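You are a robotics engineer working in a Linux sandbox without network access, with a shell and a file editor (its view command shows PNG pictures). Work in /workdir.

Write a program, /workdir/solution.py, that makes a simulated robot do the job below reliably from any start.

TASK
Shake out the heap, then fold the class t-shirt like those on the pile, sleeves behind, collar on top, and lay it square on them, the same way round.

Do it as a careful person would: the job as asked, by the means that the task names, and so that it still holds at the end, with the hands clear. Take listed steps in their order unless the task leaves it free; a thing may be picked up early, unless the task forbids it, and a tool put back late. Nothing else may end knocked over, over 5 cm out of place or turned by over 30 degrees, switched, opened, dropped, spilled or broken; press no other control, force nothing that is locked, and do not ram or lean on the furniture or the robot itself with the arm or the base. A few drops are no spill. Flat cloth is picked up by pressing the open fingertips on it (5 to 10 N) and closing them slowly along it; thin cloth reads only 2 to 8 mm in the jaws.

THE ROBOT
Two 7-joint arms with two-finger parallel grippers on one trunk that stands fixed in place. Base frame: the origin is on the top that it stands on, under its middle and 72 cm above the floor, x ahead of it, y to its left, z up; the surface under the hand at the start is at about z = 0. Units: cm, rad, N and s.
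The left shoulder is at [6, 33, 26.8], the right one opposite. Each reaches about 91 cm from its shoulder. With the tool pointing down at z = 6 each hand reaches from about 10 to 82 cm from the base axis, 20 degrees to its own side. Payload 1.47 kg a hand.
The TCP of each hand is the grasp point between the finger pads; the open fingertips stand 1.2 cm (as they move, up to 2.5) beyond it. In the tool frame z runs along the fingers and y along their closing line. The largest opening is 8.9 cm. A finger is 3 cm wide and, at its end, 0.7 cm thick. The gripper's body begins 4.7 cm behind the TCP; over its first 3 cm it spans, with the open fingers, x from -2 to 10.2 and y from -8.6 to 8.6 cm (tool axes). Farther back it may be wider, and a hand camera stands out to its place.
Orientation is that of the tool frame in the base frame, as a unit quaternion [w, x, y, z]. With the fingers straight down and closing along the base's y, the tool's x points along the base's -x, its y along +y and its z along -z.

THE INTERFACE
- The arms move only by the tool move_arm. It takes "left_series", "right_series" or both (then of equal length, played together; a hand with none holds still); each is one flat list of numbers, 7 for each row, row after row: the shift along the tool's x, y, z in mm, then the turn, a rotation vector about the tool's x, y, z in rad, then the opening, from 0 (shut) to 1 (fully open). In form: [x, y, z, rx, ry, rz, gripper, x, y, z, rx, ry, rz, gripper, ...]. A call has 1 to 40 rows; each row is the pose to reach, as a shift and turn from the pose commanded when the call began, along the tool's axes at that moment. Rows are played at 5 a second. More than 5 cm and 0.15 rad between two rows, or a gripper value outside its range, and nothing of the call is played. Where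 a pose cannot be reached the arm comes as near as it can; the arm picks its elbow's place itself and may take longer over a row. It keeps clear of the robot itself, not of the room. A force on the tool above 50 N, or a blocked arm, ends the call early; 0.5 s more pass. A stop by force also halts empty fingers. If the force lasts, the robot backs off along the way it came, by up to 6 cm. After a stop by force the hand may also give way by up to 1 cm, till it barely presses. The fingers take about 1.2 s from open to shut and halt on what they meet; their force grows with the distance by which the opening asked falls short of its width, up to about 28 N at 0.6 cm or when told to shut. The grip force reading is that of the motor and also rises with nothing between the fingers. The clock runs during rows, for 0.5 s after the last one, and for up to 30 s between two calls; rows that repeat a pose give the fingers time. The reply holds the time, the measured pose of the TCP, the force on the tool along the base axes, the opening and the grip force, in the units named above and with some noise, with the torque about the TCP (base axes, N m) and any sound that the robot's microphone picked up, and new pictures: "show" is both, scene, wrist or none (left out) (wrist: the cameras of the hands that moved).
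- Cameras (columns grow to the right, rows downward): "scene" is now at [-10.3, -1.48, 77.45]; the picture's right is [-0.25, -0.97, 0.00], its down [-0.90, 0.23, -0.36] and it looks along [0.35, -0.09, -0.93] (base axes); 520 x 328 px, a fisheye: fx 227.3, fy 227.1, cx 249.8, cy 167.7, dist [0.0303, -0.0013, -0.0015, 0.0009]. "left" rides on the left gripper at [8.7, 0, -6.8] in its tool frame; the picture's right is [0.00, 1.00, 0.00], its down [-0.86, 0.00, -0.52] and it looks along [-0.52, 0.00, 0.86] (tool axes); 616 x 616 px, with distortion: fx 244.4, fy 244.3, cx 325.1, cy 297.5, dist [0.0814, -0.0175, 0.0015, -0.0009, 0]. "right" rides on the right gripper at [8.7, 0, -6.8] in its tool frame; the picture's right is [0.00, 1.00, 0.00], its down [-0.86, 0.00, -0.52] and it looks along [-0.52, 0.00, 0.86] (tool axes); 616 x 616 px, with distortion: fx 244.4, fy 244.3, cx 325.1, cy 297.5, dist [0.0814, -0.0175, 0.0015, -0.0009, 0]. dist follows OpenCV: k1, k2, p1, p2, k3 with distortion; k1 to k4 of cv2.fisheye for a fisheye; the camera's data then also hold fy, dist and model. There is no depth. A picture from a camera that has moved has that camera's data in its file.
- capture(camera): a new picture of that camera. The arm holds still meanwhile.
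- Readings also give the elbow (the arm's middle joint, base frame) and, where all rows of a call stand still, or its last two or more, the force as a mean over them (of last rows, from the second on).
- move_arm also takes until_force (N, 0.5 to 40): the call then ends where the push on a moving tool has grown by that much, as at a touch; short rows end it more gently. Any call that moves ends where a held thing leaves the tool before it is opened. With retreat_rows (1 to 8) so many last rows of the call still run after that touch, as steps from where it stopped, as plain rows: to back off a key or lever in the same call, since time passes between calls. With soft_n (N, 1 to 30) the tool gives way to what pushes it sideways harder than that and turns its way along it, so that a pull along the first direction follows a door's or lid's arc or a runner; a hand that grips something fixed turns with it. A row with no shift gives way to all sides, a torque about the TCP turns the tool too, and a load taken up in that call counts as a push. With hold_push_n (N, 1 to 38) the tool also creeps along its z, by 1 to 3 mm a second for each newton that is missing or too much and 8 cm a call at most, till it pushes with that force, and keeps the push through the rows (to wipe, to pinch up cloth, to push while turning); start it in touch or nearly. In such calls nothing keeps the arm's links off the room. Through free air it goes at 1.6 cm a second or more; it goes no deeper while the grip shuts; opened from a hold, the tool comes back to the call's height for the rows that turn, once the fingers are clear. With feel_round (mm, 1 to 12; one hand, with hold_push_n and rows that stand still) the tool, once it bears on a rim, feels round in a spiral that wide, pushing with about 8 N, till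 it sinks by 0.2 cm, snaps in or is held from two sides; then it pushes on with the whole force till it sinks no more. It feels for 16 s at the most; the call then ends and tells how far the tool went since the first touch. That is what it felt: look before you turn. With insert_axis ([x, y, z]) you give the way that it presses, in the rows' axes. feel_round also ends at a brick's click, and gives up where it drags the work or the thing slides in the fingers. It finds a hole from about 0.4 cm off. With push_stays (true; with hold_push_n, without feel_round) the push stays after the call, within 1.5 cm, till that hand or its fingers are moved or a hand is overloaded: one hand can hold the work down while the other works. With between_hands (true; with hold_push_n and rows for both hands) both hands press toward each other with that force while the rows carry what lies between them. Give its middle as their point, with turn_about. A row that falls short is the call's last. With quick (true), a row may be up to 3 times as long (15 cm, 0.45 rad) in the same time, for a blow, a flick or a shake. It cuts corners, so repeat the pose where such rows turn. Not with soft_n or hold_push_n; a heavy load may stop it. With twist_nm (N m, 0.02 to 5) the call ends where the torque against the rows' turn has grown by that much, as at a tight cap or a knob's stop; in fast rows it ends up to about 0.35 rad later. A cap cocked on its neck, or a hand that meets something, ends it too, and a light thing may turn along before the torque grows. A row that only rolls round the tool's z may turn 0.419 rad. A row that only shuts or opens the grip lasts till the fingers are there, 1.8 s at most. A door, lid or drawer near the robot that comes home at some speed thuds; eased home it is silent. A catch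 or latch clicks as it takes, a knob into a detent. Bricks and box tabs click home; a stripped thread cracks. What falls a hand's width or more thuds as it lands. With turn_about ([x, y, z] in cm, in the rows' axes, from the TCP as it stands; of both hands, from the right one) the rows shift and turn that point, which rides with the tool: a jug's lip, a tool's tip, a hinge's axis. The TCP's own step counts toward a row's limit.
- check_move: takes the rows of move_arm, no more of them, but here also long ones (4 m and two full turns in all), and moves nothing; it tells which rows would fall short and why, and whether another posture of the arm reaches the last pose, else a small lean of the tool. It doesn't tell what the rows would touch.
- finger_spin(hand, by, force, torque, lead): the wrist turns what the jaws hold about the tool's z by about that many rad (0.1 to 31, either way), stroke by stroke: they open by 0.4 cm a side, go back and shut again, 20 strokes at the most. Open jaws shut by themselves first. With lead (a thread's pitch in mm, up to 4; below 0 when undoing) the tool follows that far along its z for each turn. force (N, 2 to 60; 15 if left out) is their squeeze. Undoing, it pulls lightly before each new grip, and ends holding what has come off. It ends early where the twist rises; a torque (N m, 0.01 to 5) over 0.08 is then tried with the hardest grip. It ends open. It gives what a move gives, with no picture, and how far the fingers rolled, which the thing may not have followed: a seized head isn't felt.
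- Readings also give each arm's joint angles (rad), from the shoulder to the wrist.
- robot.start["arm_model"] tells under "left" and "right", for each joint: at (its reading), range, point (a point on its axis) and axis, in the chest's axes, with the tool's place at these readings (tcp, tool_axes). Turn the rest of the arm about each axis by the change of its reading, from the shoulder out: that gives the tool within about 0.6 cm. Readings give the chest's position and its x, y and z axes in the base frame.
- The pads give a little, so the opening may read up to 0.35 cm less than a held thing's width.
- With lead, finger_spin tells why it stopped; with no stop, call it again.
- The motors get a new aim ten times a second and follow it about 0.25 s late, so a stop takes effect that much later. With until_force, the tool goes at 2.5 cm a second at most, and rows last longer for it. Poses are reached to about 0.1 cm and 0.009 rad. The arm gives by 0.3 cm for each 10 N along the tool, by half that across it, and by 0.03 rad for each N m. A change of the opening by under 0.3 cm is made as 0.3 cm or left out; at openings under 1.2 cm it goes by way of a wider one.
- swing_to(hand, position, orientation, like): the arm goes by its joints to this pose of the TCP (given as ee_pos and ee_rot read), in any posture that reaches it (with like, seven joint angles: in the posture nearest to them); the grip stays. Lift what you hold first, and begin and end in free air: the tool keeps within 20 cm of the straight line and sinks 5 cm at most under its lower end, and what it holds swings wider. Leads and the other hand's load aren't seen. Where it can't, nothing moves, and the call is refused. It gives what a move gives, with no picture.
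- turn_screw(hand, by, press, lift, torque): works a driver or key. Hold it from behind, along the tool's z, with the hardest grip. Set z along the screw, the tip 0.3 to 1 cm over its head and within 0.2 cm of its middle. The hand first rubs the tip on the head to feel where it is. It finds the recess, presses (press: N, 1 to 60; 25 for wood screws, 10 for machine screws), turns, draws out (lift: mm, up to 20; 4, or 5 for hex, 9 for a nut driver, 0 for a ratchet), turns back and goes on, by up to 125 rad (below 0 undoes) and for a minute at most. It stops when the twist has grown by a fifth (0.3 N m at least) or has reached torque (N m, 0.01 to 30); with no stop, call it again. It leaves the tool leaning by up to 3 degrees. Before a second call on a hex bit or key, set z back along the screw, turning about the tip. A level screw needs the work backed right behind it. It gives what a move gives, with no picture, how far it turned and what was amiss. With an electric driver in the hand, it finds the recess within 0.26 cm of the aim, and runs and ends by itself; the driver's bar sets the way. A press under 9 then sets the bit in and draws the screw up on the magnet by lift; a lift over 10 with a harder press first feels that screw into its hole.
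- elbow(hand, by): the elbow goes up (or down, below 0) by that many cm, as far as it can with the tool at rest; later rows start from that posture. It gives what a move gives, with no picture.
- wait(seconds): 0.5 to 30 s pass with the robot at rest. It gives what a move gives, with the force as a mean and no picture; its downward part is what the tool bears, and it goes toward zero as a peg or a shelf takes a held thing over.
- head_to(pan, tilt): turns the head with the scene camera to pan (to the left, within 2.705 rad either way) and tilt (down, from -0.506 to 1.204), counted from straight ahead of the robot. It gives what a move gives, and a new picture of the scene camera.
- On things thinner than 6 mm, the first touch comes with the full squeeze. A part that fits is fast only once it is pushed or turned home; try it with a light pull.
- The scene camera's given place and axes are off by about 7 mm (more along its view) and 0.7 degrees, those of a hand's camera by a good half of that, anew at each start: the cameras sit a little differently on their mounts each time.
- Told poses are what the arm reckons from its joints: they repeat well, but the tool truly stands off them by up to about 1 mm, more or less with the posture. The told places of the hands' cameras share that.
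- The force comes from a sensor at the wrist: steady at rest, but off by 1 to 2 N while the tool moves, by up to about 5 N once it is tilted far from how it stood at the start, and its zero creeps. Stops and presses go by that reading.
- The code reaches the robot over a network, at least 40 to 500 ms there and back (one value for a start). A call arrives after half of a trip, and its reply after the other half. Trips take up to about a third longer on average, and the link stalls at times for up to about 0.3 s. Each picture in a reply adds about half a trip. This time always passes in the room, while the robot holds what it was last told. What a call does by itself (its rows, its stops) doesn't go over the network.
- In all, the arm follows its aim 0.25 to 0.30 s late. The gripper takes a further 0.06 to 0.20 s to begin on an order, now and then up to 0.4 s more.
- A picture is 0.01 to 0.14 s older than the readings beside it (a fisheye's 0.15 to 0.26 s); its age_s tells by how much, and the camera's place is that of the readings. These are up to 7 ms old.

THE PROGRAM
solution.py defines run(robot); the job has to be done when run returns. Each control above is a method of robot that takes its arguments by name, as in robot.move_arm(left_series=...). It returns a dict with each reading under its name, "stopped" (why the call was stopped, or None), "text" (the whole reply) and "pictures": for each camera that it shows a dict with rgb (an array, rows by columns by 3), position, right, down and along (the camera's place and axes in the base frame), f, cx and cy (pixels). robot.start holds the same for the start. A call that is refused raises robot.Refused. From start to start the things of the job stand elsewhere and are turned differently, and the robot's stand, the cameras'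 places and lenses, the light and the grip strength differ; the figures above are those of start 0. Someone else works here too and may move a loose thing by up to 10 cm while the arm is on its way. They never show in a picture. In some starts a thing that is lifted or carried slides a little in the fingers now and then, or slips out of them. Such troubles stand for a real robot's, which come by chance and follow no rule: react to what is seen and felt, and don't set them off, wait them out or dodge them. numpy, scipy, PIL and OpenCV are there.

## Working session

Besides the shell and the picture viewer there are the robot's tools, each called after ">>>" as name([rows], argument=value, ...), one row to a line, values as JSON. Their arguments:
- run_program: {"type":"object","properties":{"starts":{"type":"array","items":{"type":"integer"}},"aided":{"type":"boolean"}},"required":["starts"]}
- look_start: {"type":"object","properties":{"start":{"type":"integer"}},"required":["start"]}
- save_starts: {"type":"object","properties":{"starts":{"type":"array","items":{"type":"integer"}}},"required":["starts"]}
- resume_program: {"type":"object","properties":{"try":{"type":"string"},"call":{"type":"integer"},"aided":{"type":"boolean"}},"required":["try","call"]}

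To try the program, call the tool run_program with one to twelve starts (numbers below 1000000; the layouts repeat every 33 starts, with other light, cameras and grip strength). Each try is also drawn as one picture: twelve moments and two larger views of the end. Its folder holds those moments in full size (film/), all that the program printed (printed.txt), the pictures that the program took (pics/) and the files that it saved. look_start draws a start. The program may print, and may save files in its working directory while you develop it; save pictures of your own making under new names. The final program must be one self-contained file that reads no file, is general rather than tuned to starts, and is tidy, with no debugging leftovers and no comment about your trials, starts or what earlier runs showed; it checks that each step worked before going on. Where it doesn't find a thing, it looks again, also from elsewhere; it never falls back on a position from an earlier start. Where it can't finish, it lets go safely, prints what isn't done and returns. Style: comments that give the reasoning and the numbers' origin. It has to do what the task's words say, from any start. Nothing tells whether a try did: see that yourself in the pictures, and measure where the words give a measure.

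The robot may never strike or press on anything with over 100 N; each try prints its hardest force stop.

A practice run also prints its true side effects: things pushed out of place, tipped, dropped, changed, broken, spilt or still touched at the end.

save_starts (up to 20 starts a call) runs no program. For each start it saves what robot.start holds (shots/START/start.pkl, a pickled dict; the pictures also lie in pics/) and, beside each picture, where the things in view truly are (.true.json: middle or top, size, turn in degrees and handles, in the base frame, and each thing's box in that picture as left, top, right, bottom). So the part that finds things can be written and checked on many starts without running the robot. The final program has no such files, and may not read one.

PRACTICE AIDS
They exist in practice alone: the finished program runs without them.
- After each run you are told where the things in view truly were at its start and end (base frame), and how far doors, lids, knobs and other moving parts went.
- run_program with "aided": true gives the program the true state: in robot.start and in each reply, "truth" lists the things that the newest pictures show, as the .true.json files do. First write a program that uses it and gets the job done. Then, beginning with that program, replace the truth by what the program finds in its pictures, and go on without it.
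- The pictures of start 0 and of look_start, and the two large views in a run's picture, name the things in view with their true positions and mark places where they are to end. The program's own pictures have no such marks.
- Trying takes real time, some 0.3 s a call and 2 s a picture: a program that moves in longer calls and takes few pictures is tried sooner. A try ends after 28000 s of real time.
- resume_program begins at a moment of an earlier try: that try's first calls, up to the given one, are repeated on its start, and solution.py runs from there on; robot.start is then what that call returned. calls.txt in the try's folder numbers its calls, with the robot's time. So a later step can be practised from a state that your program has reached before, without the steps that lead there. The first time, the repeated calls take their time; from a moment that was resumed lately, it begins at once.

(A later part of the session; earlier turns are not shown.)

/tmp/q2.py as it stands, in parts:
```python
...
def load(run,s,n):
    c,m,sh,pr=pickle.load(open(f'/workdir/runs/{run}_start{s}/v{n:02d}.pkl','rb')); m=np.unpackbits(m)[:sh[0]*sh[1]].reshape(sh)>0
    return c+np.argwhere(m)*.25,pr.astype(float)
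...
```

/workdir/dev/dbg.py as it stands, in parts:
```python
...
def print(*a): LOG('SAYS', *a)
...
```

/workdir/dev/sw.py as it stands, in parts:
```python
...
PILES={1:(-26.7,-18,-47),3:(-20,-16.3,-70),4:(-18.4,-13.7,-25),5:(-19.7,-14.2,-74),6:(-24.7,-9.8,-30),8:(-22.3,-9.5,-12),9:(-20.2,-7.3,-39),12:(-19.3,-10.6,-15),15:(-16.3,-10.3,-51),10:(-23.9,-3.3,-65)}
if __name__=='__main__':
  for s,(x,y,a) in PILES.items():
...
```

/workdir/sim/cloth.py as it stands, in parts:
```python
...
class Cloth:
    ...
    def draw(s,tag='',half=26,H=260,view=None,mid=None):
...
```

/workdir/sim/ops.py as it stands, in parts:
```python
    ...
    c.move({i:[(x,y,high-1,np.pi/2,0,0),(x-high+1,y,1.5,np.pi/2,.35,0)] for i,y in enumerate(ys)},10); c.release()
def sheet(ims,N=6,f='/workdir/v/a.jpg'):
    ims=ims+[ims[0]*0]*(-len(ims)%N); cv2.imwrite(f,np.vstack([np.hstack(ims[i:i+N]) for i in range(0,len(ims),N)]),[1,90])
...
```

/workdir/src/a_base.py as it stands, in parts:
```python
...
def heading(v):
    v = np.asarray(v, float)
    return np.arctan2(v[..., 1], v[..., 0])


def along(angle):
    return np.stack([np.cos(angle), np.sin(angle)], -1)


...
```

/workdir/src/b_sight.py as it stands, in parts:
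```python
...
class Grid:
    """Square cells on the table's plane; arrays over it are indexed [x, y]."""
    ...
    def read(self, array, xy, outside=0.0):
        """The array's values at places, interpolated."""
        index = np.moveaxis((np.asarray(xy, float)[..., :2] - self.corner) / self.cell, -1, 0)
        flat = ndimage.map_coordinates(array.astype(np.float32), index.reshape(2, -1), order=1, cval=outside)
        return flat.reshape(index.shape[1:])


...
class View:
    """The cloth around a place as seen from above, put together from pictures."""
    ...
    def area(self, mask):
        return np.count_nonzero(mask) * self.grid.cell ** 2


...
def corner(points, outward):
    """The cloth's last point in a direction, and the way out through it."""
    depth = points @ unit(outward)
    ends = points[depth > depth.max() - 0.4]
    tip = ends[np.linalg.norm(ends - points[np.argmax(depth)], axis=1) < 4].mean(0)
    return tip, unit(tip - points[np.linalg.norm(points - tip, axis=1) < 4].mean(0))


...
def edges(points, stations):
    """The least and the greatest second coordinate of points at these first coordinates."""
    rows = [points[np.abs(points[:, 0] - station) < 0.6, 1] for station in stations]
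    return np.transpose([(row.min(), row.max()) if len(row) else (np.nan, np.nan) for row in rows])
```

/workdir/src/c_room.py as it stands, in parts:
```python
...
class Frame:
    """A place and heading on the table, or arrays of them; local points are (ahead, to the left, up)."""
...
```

```bash
cd /workdir; cat > dev/ds.py <<'E'
import glob,re,pickle,numpy as np,os,cv2
D=[]
for d in sorted(glob.glob('runs/024_*')+glob.glob('runs/02[7-9]_*')+glob.glob('runs/03*_*')):
    L=open(d+'/log.txt').read().split('\n'); n=0; T={}; last=''; kind={}
    for l in L:
        m=re.match(r'(\d+) \[',l)
        if m: n=int(m[1])
        if re.match(r'   (diag|sleeves|hem)',l): last=l.split()[0]
        if 'truth look' in l:
            T[n]=(np.array(eval(l.split('own ')[1].split(' neck')[0]))[:,:2],np.array(eval(l.split('neck ')[1].split(' open')[0]))[:2],last)
    for f in sorted(glob.glob(d+'/v[0-9]*.png')):
        m=re.match(r'v(\d+)_(\d*)(.*)\.png',os.path.basename(f))
        if not re.search('spread|lay_|open_out',m[3]) or not m[2]: continue
        k=max([q for q in T if q<=int(m[2]) and q>=int(m[2])-4],default=None)
        if k is None: continue
        c,bits,shape,pic=pickle.load(open(f'{d}/v{m[1]}.pkl','rb'))
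        D.append(dict(name=d[5:8]+'/'+d.split('start')[1]+'@'+m[2],tag=m[3],corner=c,mask=np.unpackbits(bits)[:shape[0]*shape[1]].reshape(shape)>0,pic=pic.astype(float),own=T[k][0],neck=T[k][1],last=T[k][2],file=f))
pickle.dump(D,open('/tmp/ds.pkl','wb')); print(len(D))
import collections; print(collections.Counter((d['name'][:3],d['tag'],d['last']) for d in D))
E
python3 dev/ds.py; ls runs/024_start*/ | head -30; grep -v '^[0-9]' runs/$(ls runs | grep ^024 | head -1)/log.txt | cut -c1-100 | head -30
```

```text
147
Counter({('024', 'spread', 'sleeves'): 42, ('027', 'lay_flat', 'hem'): 26, ('027', 'spread', 'sleeves'): 23, ('024', 'lay_flat', 'hem'): 21, ('024', 'spread', 'diag'): 18, ('027', 'spread', 'diag'): 17})
runs/024_start66/:
calls.txt
film
film.png
log.txt
pics
printed.txt
solution.py
state.pkl
v01.pkl
v01_16find_shir.png
v02.pkl
v02_31take_diag.png
v03.pkl
v03_43take_diag.png
v04.pkl
v04_62find_shir.png
v05.pkl
v05_71take_diag.png
v06.pkl
v06_80take_diag.png
v07.pkl
v07_102find_shir.png
v08.pkl
v08_111take_diag.png
v09.pkl
v09_120take_diag.png
v10.pkl
v10_142find_shir.png
v11.pkl
layout None taut 0.0
pile 30.6,-8.8 -128.7 21.6,17.7,5.9
bf 1: -1.3 -1: -8.0
bf 1: -4.3 -1: -3.3
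final L1: -52,10 -3 S-1: -25,-6 105
   truth look own [[49.1, -32.0, 0.1], [44.0, -37.2, 0.1], [33.1, -32.9, 0.1], [52.3, -39.9, 0.1]] n
   truth look own [[-44.2, 11.8, 0.2], [-46.0, 0.9, 2.6], [-23.0, -17.3, 3.1], [-55.0, 11.9, 0.2]] n
   truth look own [[-39.7, 5.9, 3.9], [-47.0, 5.0, 0.2], [-50.6, 10.4, 0.9], [-18.3, 18.6, 11.5]] ne
   diag
   room spreading_ways lr 13 -1.8 lean0 0.24
SAYS At 119 s: a hand falls short of where it is sent.
   truth look own [[-25.2, -9.2, 0.2], [-24.4, -9.2, 0.9], [-23.9, -16.7, 0.8], [-42.5, -3.0, 0.1]] 
   truth look own [[-31.1, -13.6, 0.2], [-22.3, -16.1, 0.2], [-24.9, -19.8, 1.4], [-51.9, 12.8, 0.2]
   truth look own [[-36.0, 4.6, 0.4], [-43.0, 11.8, 0.1], [-48.7, 11.2, 1.0], [-16.9, 19.0, 12.5]] n
   diag
   room spreading_ways lr 9 -1.6 lean0 0.28
SAYS At 213 s: a hand falls short of where it is sent.
   truth look own [[-42.5, 0.2, 0.2], [-44.6, 13.5, 0.1], [-46.2, 11.3, 0.7], [-13.5, 18.6, 1.7]] ne
   truth look own [[-22.7, -13.8, 1.0], [-32.2, -4.7, 0.1], [-47.7, 9.0, 0.1], [-43.7, 9.5, 3.6]] ne
   truth look own [[-47.8, 8.5, 0.2], [-42.2, 11.5, 2.6], [-21.2, 19.5, 6.2], [-36.1, 12.6, 0.1]] ne
   diag
   room spreading_ways lr 13 -1.3 lean0 0.23
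SAYS At 317 s: a hand falls short of where it is sent.
   truth look own [[-25.5, -14.7, 2.3], [-38.0, 4.0, 5.2], [-48.8, 3.2, 0.1], [-36.6, 0.4, 0.1]] nec
   truth look own [[-37.4, -6.0, 3.0], [-21.9, -17.8, 0.4], [-33.5, -7.5, 0.1], [-47.5, 20.1, 0.4]] 
   truth look own [[-43.5, 14.6, 3.4], [-58.5, 7.0, 0.3], [-45.3, 10.6, 0.1], [-17.4, 18.8, 11.3]] n
   room take_corner r 7 -0.4 lean0 0.28
   diag
   room spreading_ways lr 6 -1.7 lean0 0.39
SAYS At 419 s: a hand falls short of where it is sent.
```

```bash
cd /workdir; cat > dev/dv.py <<'E'
import pickle,numpy as np,cv2,sys
D=pickle.load(open('/tmp/ds.pkl','rb'))
def sheet(items,draw=None,H=156,N=10):
    ims=[]
    for d in items:
        xy=d['corner']+np.argwhere(d['mask'])*.25; mid=(xy.max(0)+xy.min(0))/2
        im=cv2.imread(d['file']); k=im.shape[0]; cen=d['corner']+d['mask'].shape[0]*.125
        S=H/58; A=np.array([[S*.25,0,0],[0,S*.25,0]]); off=(cen-mid)
        A[0,2]=H/2-S*.25*k/2-S*off[1]; A[1,2]=H/2-S*.25*k/2-S*off[0]
        im=cv2.warpAffine(cv2.GaussianBlur(im,(0,0),.6),A,(H,H))
        P=lambda p:(int(H/2-S*(p[1]-mid[1])),int(H/2-S*(p[0]-mid[0])))
        for i,p in enumerate(d['own']): cv2.circle(im,P(p),3,(0,0,255) if i<2 else (255,0,0),-1)
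        cv2.circle(im,P(d['neck']),3,(255,255,255),-1)
        if draw: draw(im,P,d)
        cv2.putText(im,d['name'][2:],(2,11),0,.4,(255,255,255),1); ims.append(im)
    ims+=[ims[0]*0]*(-len(ims)%N)
    cv2.imwrite('/workdir/v/a.jpg',np.vstack([np.hstack(ims[i:i+N]) for i in range(0,len(ims),N)]),[cv2.IMWRITE_JPEG_QUALITY,88])
if __name__=='__main__': sheet([d for d in D if d['last']==sys.argv[1]],H=195,N=8)
E
python3 dev/dv.py diag
```

```text
(no output)
```

View /workdir/v/a.jpg

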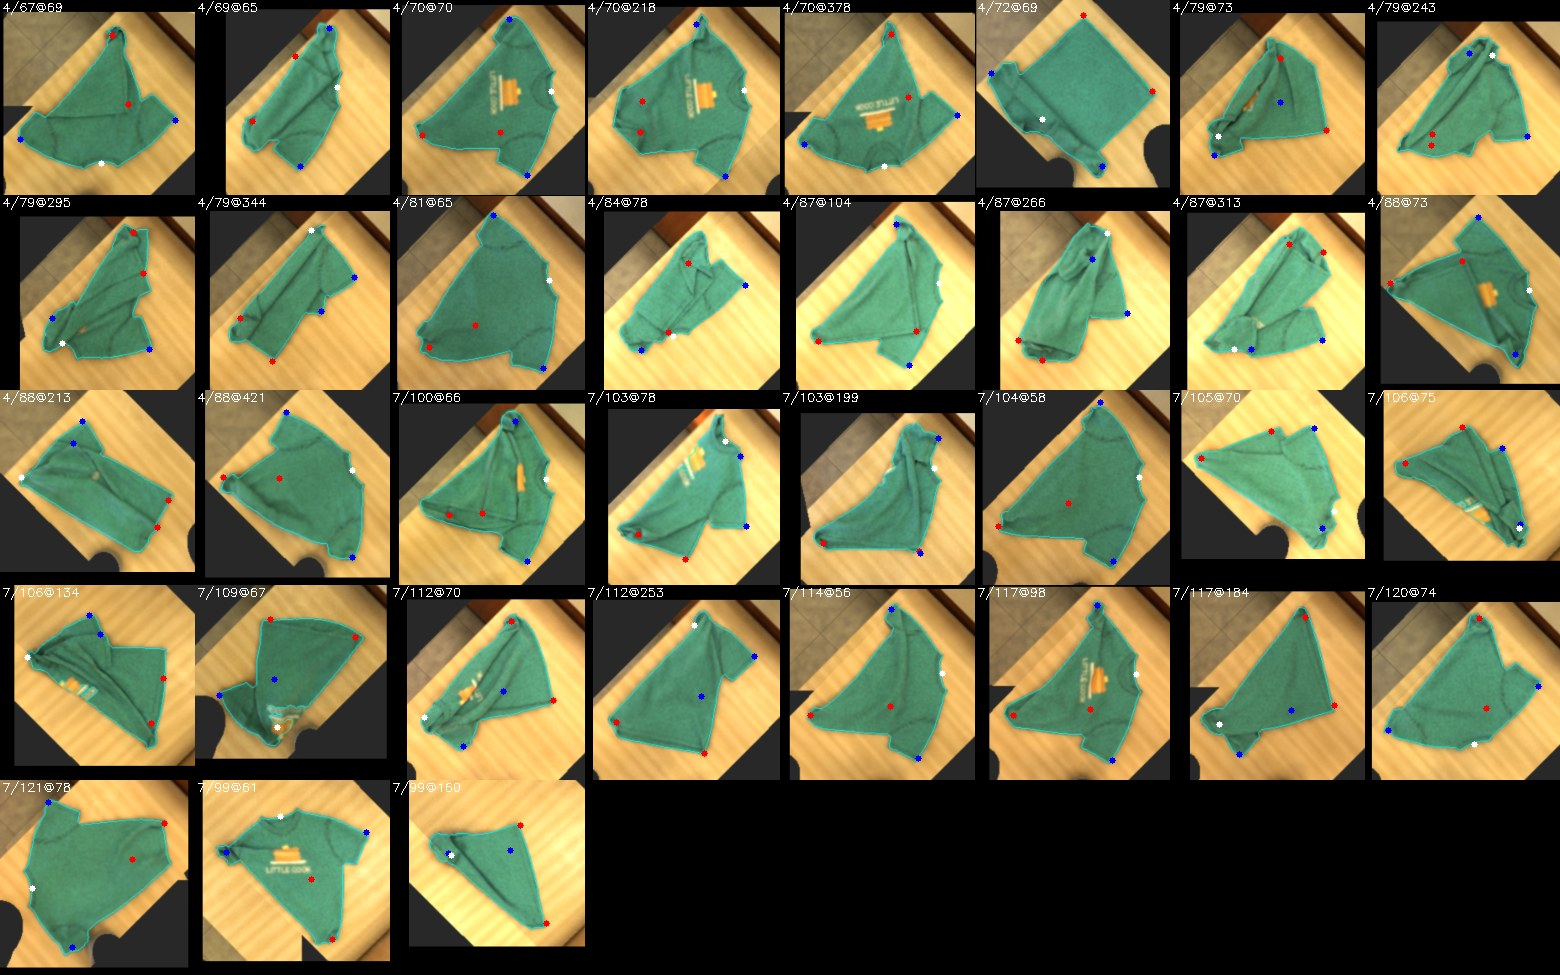

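```bash
cd /workdir; python3 - <<'E'
import sys; sys.path.insert(0,'dev')
from dv import *
sheet([d for d in D if d['last']!='diag'],H=130,N=12)
E
```

```text
(no output)
```

View /workdir/v/a.jpg

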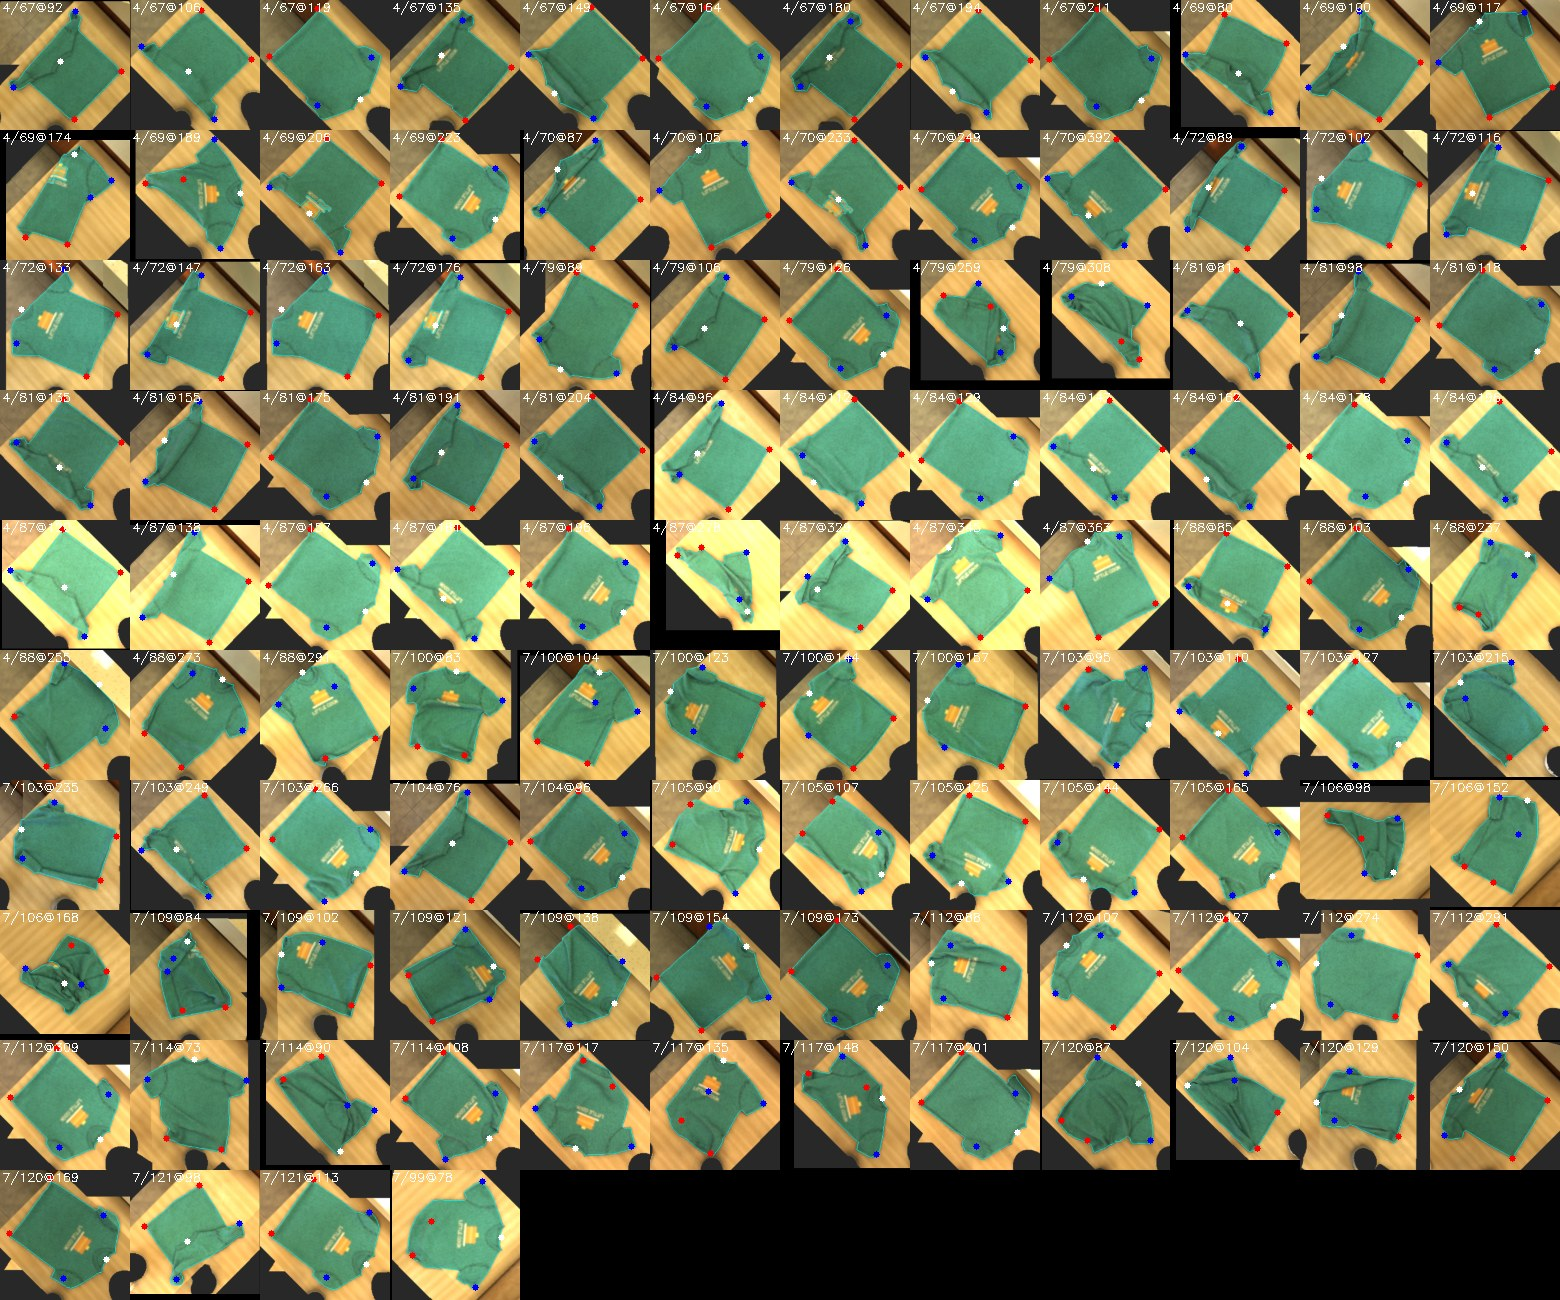

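```bash
cd /workdir; cat > /tmp/h1.py <<'E'
import sys,glob; sys.path.insert(0,'dev')
from dv import *
exec(''.join(open(f).read() for f in sorted(glob.glob('src/*.py'))))
def mk(d):
    v=View.__new__(View); v.grid=Grid(d['corner']+d['mask'].shape[0]*.125,d['mask'].shape[0]*.125,.25); v.mask=d['mask']; v.points=v.grid.xy[v.mask]; v.picture=d['pic']; return v
def cands(view):
    points,found=view.points[::2],{}
    for angle in np.arange(24)*np.pi/12:
        corners=[corner(points,along(angle+s*.75*np.pi))[0] for s in (1,-1)]
        edge=Frame(np.mean(corners,0),heading(corners[0]-corners[1])-np.pi/2)
        local,length=edge.local(points),np.linalg.norm(corners[0]-corners[1])
        if not 24<length<34 or local[:,0].max()<16: continue
        outline=np.array([local[np.abs(local[:,1]-b)<.6,0].min(initial=9) for b in np.linspace(-.42,.42,13)*length])
        sides=np.array([[(s*local[np.abs(local[:,0]-a)<1,1]).max(initial=0)-length/2 for a in (3,6,9,12)] for s in (1,-1)])
        if np.abs(outline).max()<3.5 and np.abs(sides[:,:3]).max(1).min()<4.5:
            k=round(float(edge.angle)*3); sc=np.abs(outline).mean()+np.abs(sides[:,:3]).mean()+.2*abs(length-30.5)
            if k not in found or sc<found[k][0]: found[k]=(sc,edge,length,outline,sides,corners)
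    return sorted(found.values(),key=lambda c:c[0])
if __name__=='__main__':
  for d in D:
    v=mk(d)
    for sc,e,l,o,s,c in cands(v)[:2]:
        err=min(max(np.linalg.norm(np.array(c)-d['own'][p],axis=1)) for p in ([0,1],[1,0])); line=np.abs(e.local(d['own'][:2])[:,0]).max()
        if err<3 and sc<1.3 and l>28.5: break
        if sc<4.6: print(d['name'],d['last'][:4],'A%d'%v.area(v.mask),'FULL' if err<3.5 else 'part' if line<3.5 else 'no  ','sc%.1f l%.1f o%.1f/%.1f'%(sc,l,o.min(),o.max()),' '.join('%.0f'%x for x in s[0]),'|',' '.join('%.0f'%x for x in s[1]))
        if err<3.5: break
E
python3 /tmp/h1.py
```

```text
024/70@70 diag A1034 no   sc3.7 l32.0 o-3.2/2.6 4 2 -1 -3 | 1 2 2 2
024/70@233 slee A1016 FULL sc1.3 l29.3 o-0.7/0.1 0 1 1 1 | 1 1 1 0
024/72@163 hem A1257 FULL sc1.3 l30.2 o-0.7/0.5 -0 0 0 0 | 1 1 1 1
024/79@73 diag A703 no   sc2.2 l33.7 o-1.3/2.5 1 0 0 -5 | 1 1 1 1
024/79@73 diag A703 no   sc3.3 l33.0 o-3.1/1.0 -0 -0 -4 -7 | 2 2 2 2
024/79@243 diag A774 no   sc2.5 l31.0 o-2.5/0.1 1 -0 -2 -5 | 1 0 -0 -1
024/79@295 diag A734 no   sc2.8 l30.8 o-2.9/0.8 0 -0 -2 -4 | 1 -0 -2 -4
024/79@344 diag A634 no   sc3.4 l33.9 o-0.9/2.6 1 2 2 5 | 1 2 2 2
024/87@196 hem A1358 FULL sc1.5 l29.8 o-0.7/0.4 1 1 1 1 | 2 2 2 2
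024/87@266 diag A744 no   sc3.3 l25.8 o-1.3/-0.3 0 -0 -1 3 | 2 3 1 -2
024/87@266 diag A744 no   sc3.5 l25.1 o-1.2/0.1 0 -0 -1 3 | 3 4 2 -1
024/87@278 slee A501 no   sc3.2 l30.2 o-1.8/0.1 0 -4 -7 -14 | 0 -0 -1 -2
024/87@313 diag A801 no   sc4.2 l32.4 o-3.2/-0.3 3 0 -3 -6 | -0 -1 -2 -1
024/87@329 slee A912 no   sc2.1 l31.8 o-2.1/0.2 0 -0 -0 -1 | 1 2 3 3
024/87@329 slee A912 no   sc2.2 l31.6 o-1.5/0.9 1 0 0 -0 | 1 2 3 3
024/88@213 diag A843 no   sc3.2 l25.7 o-2.0/-0.4 0 -1 -1 -2 | -0 -1 -2 -3
024/88@213 diag A843 no   sc4.1 l33.8 o-0.4/3.3 1 1 2 3 | 2 3 3 3
024/88@237 slee A849 no   sc2.2 l33.3 o-1.4/2.2 1 1 1 2 | 0 1 1 1
024/88@237 slee A849 no   sc2.5 l24.1 o-0.7/0.5 2 2 1 0 | 0 -0 -1 -0
024/88@255 hem A1295 FULL sc2.6 l27.7 o-0.7/-0.2 1 1 1 1 | 2 2 2 2
024/88@273 slee A1294 FULL sc2.3 l26.3 o-1.1/0.2 1 2 3 4 | 0 0 0 1
024/88@291 hem A1222 part sc2.2 l29.6 o-2.7/0.6 1 1 2 2 | 0 0 -0 -1
024/88@291 hem A1222 no   sc2.9 l33.9 o-1.7/1.6 1 1 2 2 | 0 1 2 3
027/100@66 diag A912 no   sc2.7 l33.0 o-1.1/3.4 3 1 -1 -2 | 1 1 1 1
027/100@83 hem A1196 part sc1.7 l27.8 o-0.7/0.8 1 1 1 2 | 1 0 -0 -0
027/100@83 hem A1196 no   sc4.3 l29.2 o-2.5/2.7 3 4 4 5 | 0 2 2 3
027/100@104 slee A1142 FULL sc1.3 l29.4 o-1.2/-0.5 1 0 0 -1 | 0 0 0 0
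027/100@123 hem A1170 FULL sc0.7 l30.7 o-0.5/0.4 1 0 0 0 | 0 0 0 0
027/103@199 diag A712 FULL sc3.7 l29.0 o-1.5/-0.8 2 0 -5 -9 | 2 3 4 4
027/103@215 slee A1209 part sc2.4 l24.6 o-0.4/0.3 0 1 2 2 | 1 1 1 1
027/103@235 hem A1171 part sc1.4 l27.2 o-0.7/0.2 0 0 0 1 | 1 1 1 1
027/103@235 hem A1171 no   sc3.3 l32.4 o-0.6/1.8 0 1 1 1 | 2 4 6 8
027/103@266 hem A1368 FULL sc1.4 l30.6 o-1.8/-0.2 0 0 0 -0 | 1 1 1 1
027/105@90 slee A1160 FULL sc3.2 l25.4 o-2.4/-0.3 1 1 2 3 | 0 -0 -1 -1
027/105@107 hem A1052 part sc1.8 l27.0 o-0.8/0.1 1 1 2 2 | 0 -0 -1 -2
027/105@107 hem A1052 no   sc3.4 l32.5 o-1.4/-0.6 2 4 4 5 | 1 0 1 1
027/105@125 slee A1233 FULL sc1.4 l30.2 o-1.1/-0.2 1 1 1 1 | 0 0 0 0
027/106@75 diag A650 FULL sc4.0 l24.4 o-1.1/0.7 1 2 3 6 | 0 -2 -6 -7
027/106@98 slee A591 no   sc4.2 l33.3 o-2.0/1.5 1 2 2 2 | 1 0 -10 -14
027/106@134 diag A812 part sc2.1 l28.3 o-1.1/0.2 1 -1 -3 -5 | 0 0 -0 -0
027/106@152 hem A996 part sc0.9 l29.9 o-0.8/0.1 0 -1 -1 -2 | 0 -0 -0 -0
027/106@152 hem A996 part sc1.2 l29.1 o-0.7/-0.0 1 -0 -1 -1 | 0 0 -0 -0
027/106@168 slee A745 no   sc3.0 l26.6 o-0.6/0.9 2 0 -3 -5 | 1 2 3 4
027/106@168 slee A745 no   sc4.0 l28.0 o-1.8/2.6 2 3 4 4 | 0 -1 -2 -2
027/109@67 diag A817 FULL sc3.7 l29.1 o-3.2/-0.8 0 -2 -3 -5 | 1 0 0 0
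027/109@84 slee A756 part sc2.0 l27.1 o-0.7/-0.3 1 1 1 1 | 1 0 -1 -3
027/109@84 slee A756 no   sc3.2 l32.8 o-0.3/1.5 5 4 3 2 | -1 -0 -0 -0
027/109@102 hem A1092 part sc1.2 l29.0 o-0.6/-0.0 0 0 -0 -0 | 1 1 1 1
027/109@102 hem A1092 no   sc3.0 l33.3 o-0.4/1.0 3 4 5 6 | -0 -0 -0 -0
027/109@121 slee A1055 FULL sc1.9 l26.2 o-0.7/0.0 0 0 0 0 | 1 1 2 2
027/109@138 hem A1067 no   sc2.0 l31.0 o-0.4/0.6 1 2 3 4 | 1 1 1 1
027/109@138 hem A1067 part sc3.0 l24.8 o-1.6/-0.3 0 0 0 0 | 1 2 2 3
027/109@154 slee A1289 FULL sc1.3 l29.7 o-0.8/-0.2 1 1 1 1 | 1 1 1 1
027/112@70 diag A763 FULL sc3.7 l27.0 o-2.6/-0.8 0 0 -0 -1 | 1 -2 -3 -5
027/112@88 hem A1136 no   sc2.7 l33.7 o-1.2/0.7 2 3 3 5 | 0 1 1 2
027/112@253 diag A902 FULL sc3.2 l28.1 o-2.9/-0.7 1 -0 -2 -3 | 1 1 0 -0
027/114@56 diag A928 no   sc3.6 l33.1 o-0.8/3.5 2 -2 -4 -5 | 1 1 2 2
027/114@73 hem A1265 FULL sc2.7 l27.1 o-1.2/0.0 -0 3 4 5 | -0 -0 -0 -1
027/114@90 slee A915 FULL sc2.2 l24.4 o-1.2/-0.1 1 1 0 0 | -0 -1 -1 -2
027/117@98 diag A915 no   sc3.5 l33.4 o-2.0/3.4 1 -1 -4 -6 | 1 1 1 1
027/117@117 hem A1217 no   sc3.2 l32.5 o-1.0/3.4 0 1 2 2 | 1 2 2 3
027/117@135 slee A1114 no   sc3.9 l31.6 o-1.4/-0.5 1 1 3 4 | 2 4 5 5
027/117@184 diag A783 FULL sc2.1 l29.8 o-0.9/-0.6 0 0 1 1 | 2 -1 -3 -5
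027/120@74 diag A951 no   sc3.8 l27.3 o-3.1/3.3 1 2 3 3 | 2 -0 -2 -2
027/120@87 hem A1140 no   sc2.6 l33.6 o-1.6/1.1 0 1 1 1 | 1 2 2 2
027/120@87 hem A1140 no   sc2.7 l33.4 o-1.3/1.1 0 1 1 1 | 1 2 2 2
027/120@104 slee A951 part sc1.8 l26.9 o-1.1/-0.4 1 -0 -1 -1 | 0 -0 0 0
027/120@104 slee A951 no   sc3.5 l32.5 o-2.4/1.6 0 1 1 1 | 3 5 5 6
027/120@129 hem A971 part sc1.1 l27.7 o-1.2/-0.2 -0 0 0 -0 | 0 0 -0 -1
027/120@129 hem A971 no   sc3.3 l33.6 o-1.6/2.3 2 2 5 5 | 0 0 1 1
027/99@61 diag A934 no   sc3.2 l32.5 o-2.3/2.7 2 3 -0 -2 | 1 2 2 2
027/99@78 hem A1290 no   sc4.5 l32.1 o-1.9/2.8 3 5 5 5 | 1 1 2 2
027/99@160 diag A546 FULL sc2.1 l30.5 o-1.4/-0.3 1 -1 -5 -9 | 0 0 0 1
```

```bash
cd /workdir; cat > /tmp/h2.py <<'E'
import sys; sys.path.insert(0,'/tmp')
from h1 import *
def sc(view):
    points,found=view.points[::2],[]
    for angle in np.arange(36)*np.pi/18:
        tips=[corner(points,along(angle+t)) for t in (1.2,-1.2)]
        line=tips[0][0]-tips[1][0]; span=np.linalg.norm(line)
        fr=Frame((tips[0][0]+tips[1][0])/2,heading(line)-np.pi/2)
        if span<33: continue
        h=edges(fr.local(points)[:,::-1],np.linspace(-.4,.4,13)*span)[1]
        found.append((tips,span,h,fr))
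    return found
C=[]
for d in D:
    for tips,span,h,fr in sc(mk(d)):
        c=np.array([t[0] for t in tips]); err=min(max(np.linalg.norm(c-d['own'][p],axis=1)) for p in ([2,3],[3,2]))
        ok=err<7 and fr.local(d['own'][:2])[:,0].mean()<0
        C.append((d['name'],d['last'],ok,span,h,tips))
pickle.dump(C,open('/tmp/C.pkl','wb'))
for last in ('diag','hem','sleeves'):
    G=[c for c in C if c[2] and c[1]==last]; H=np.array([c[4] for c in G]); print(last,len({c[0] for c in G}),np.percentile([c[3] for c in G],[5,50,95]).round(1)); print(np.nanmedian(H,0).round(1),np.nanstd(H,0).round(1))
E
python3 /tmp/h2.py
```

```text
diag 20 [37.2 45.3 48.3]
[3.7 5.5 6.8 8.3 9.4 9.7 9.3 9.3 9.4 8.6 7.1 5.2 3.8] [0.8 1.1 1.4 1.8 2.  2.  2.1 2.5 2.7 2.3 2.  1.7 1.4]
hem 39 [36.1 39.5 45.7]
[3.4 4.9 6.  7.3 8.1 7.9 7.4 7.6 7.9 7.5 6.5 5.3 3.8] [1.7 1.7 1.7 1.7 1.8 1.9 1.8 1.8 1.6 1.5 1.5 1.5 1.5]
sleeves 53 [37.9 43.4 46.8]
[1.6 2.  2.2 2.5 2.9 2.9 2.8 2.9 2.8 2.5 2.3 1.9 1.9] [1.8 2.5 2.9 3.3 3.6 3.6 3.6 3.7 3.6 3.3 3.1 2.8 2.3]
```

```bash
cd /workdir; cat > /tmp/h3.py <<'E'
import pickle,numpy as np,sys
sys.path.insert(0,'dev'); from dv import *
C=pickle.load(open('/tmp/C.pkl','rb')); T=np.array([3.6,5.3,6.6,8,9,9.1,8.5,9.1,9,8,6.6,5.3,3.6])
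best={}
for n,last,ok,span,h,tips in C:
    s=np.abs(h-T).mean()+.7*np.abs(h-h[::-1]).mean()*.5+.15*abs(span-44.5)
    if np.isfinite(s) and (n not in best or s<best[n][0]): best[n]=(s,ok,span,tips,last,any(c[2] for c in C if c[0]==n))
R=sorted(best.items(),key=lambda k:k[1][0])
print(' '.join(f"{n[2:]}{b[4][0]}:{b[0]:.1f}{'+' if b[1] else '-' if b[5] else 'x'}" for n,b in R if b[0]<2.7))
def draw(im,P,d):
    b=best[d['name']]; cv2.line(im,P(b[3][0][0]),P(b[3][1][0]),(0,255,255),1); cv2.putText(im,'%.1f'%b[0],(2,150),0,.5,(0,0,0),2)
sheet([next(d for d in D if d['name']==n) for n,b in R if b[0]<2.6 and (not b[1] or b[4]=='diag')],draw)
E
python3 /tmp/h3.py
```

```text
7/120@87h:0.6+ 4/88@73d:0.6+ 7/117@98d:0.7+ 7/99@78h:0.7+ 7/100@66d:0.7+ 7/117@117h:0.7+ 7/121@78d:0.7+ 7/103@95s:0.8+ 4/70@70d:0.8+ 7/114@56d:0.9+ 4/81@65d:0.9+ 7/120@74d:0.9+ 7/114@73h:0.9+ 4/70@218d:1.0+ 4/88@421d:1.0+ 7/104@58d:1.0+ 7/117@148s:1.1+ 4/81@175h:1.2+ 7/99@61d:1.2+ 4/79@89s:1.2+ 4/69@189s:1.3- 4/70@105h:1.3+ 4/67@69d:1.4- 7/100@83h:1.5+ 4/88@273s:1.6+ 4/87@104d:1.7+ 4/87@157h:1.7+ 4/69@65d:1.8+ 4/67@211h:1.8+ 4/70@378d:1.8+ 7/105@165h:1.9+ 4/81@118h:1.9+ 7/112@127h:1.9+ 7/112@107s:1.9+ 4/67@164h:1.9+ 7/109@173h:1.9+ 7/120@169h:2.0+ 4/69@117h:2.1+ 7/112@274h:2.1+ 7/105@90s:2.1+ 7/121@113h:2.1+ 4/69@223h:2.2+ 4/84@178h:2.2+ 7/114@108h:2.2+ 7/105@144s:2.2+ 4/88@103h:2.3+ 7/112@309h:2.3+ 7/105@125s:2.3+ 4/70@249h:2.4+ 4/67@119h:2.4+ 4/87@196h:2.5+ 7/104@96h:2.5+ 7/120@150s:2.6+ 7/103@127h:2.6+ 7/103@266h:2.6+ 4/84@129h:2.7+ 7/109@138h:2.7+
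```

View /workdir/v/a.jpg

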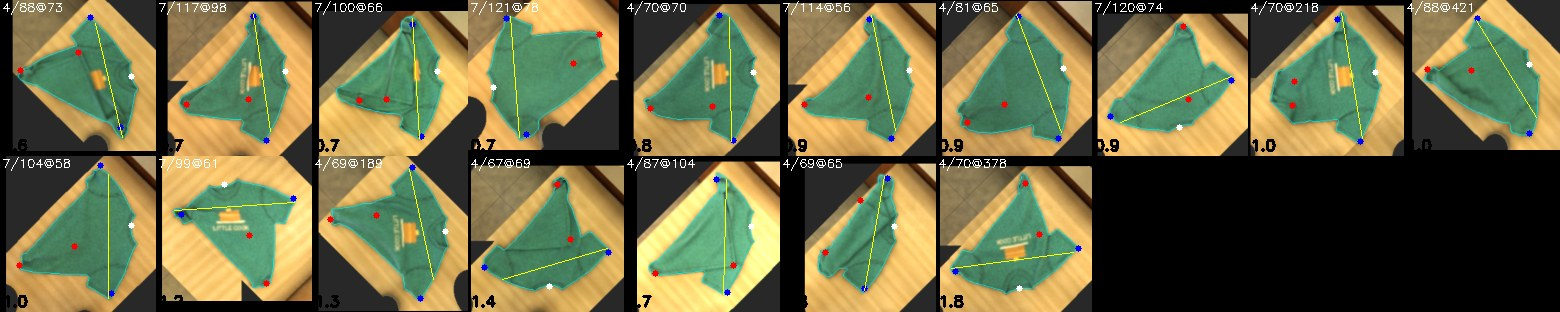

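```bash
cd /workdir; cat > /tmp/h4.py <<'E'
import sys; sys.path.insert(0,'/tmp')
from h1 import *
T=np.array([3.6,5.3,6.6,8,9,9.1,8.5,9.1,9,8,6.6,5.3,3.6]); R=[]
for d in D:
    v=mk(d); points=v.points[::3]; best=(9,None)
    for angle in np.arange(36)*np.pi/18:
        a,b=(corner(points,along(angle+t))[0] for t in (1.2,-1.2)); span=np.linalg.norm(a-b); fr=Frame((a+b)/2,heading(a-b)-np.pi/2)
        h=edges(fr.local(points)[:,::-1],np.linspace(-.4,.4,13)*span)[1]
        s=np.abs(h-T).mean()+.35*np.abs(h-h[::-1]).mean()+.15*abs(span-44.5)
        if s<best[0]: best=(s,fr)
    if best[0]<3.2:
        fr=best[1]; es=[]
        for t in (1.13,1.3,1.45,1.57):
            P=v.points[fr.local(v.points)[:,0]>-6]
            c=np.array([corner(P,along(fr.angle+u))[0] for u in (t,-t)]); es.append(min(max(np.linalg.norm(c-d['own'][p],axis=1)) for p in ([2,3],[3,2])))
        R.append((best[0],*es)); 
        if min(es)>6.5 or best[0]>2.7: print(d['name'],d['last'],np.round(R[-1],1))
R=np.array(R); 
for m in (R[:,0]<1.5,(R[:,0]>1.5)&(R[:,0]<2.7)): print(m.sum(),R[m].mean(0).round(1),R[m].max(0).round(1))
E
python3 /tmp/h4.py
```

```text
024/79@126 hem [2.8 5.4 5.1 5.  5. ]
024/79@308 sleeves [2.9 4.  4.1 4.2 4.2]
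024/87@345 sleeves [3.  2.5 2.3 2.2 2. ]
024/87@363 hem [3.  4.9 4.9 5.  5. ]
027/109@84 sleeves [ 2.8 20.9 20.9 21.  21. ]
027/109@138 hem [2.9 5.9 5.7 5.3 4.4]
24 [0.9 2.1 2.1 2.2 2.2] [1.4 5.7 5.4 4.8 4.5]
33 [2.1 4.6 4.2 4.  4. ] [2.7 7.  6.3 7.2 8.2]
```

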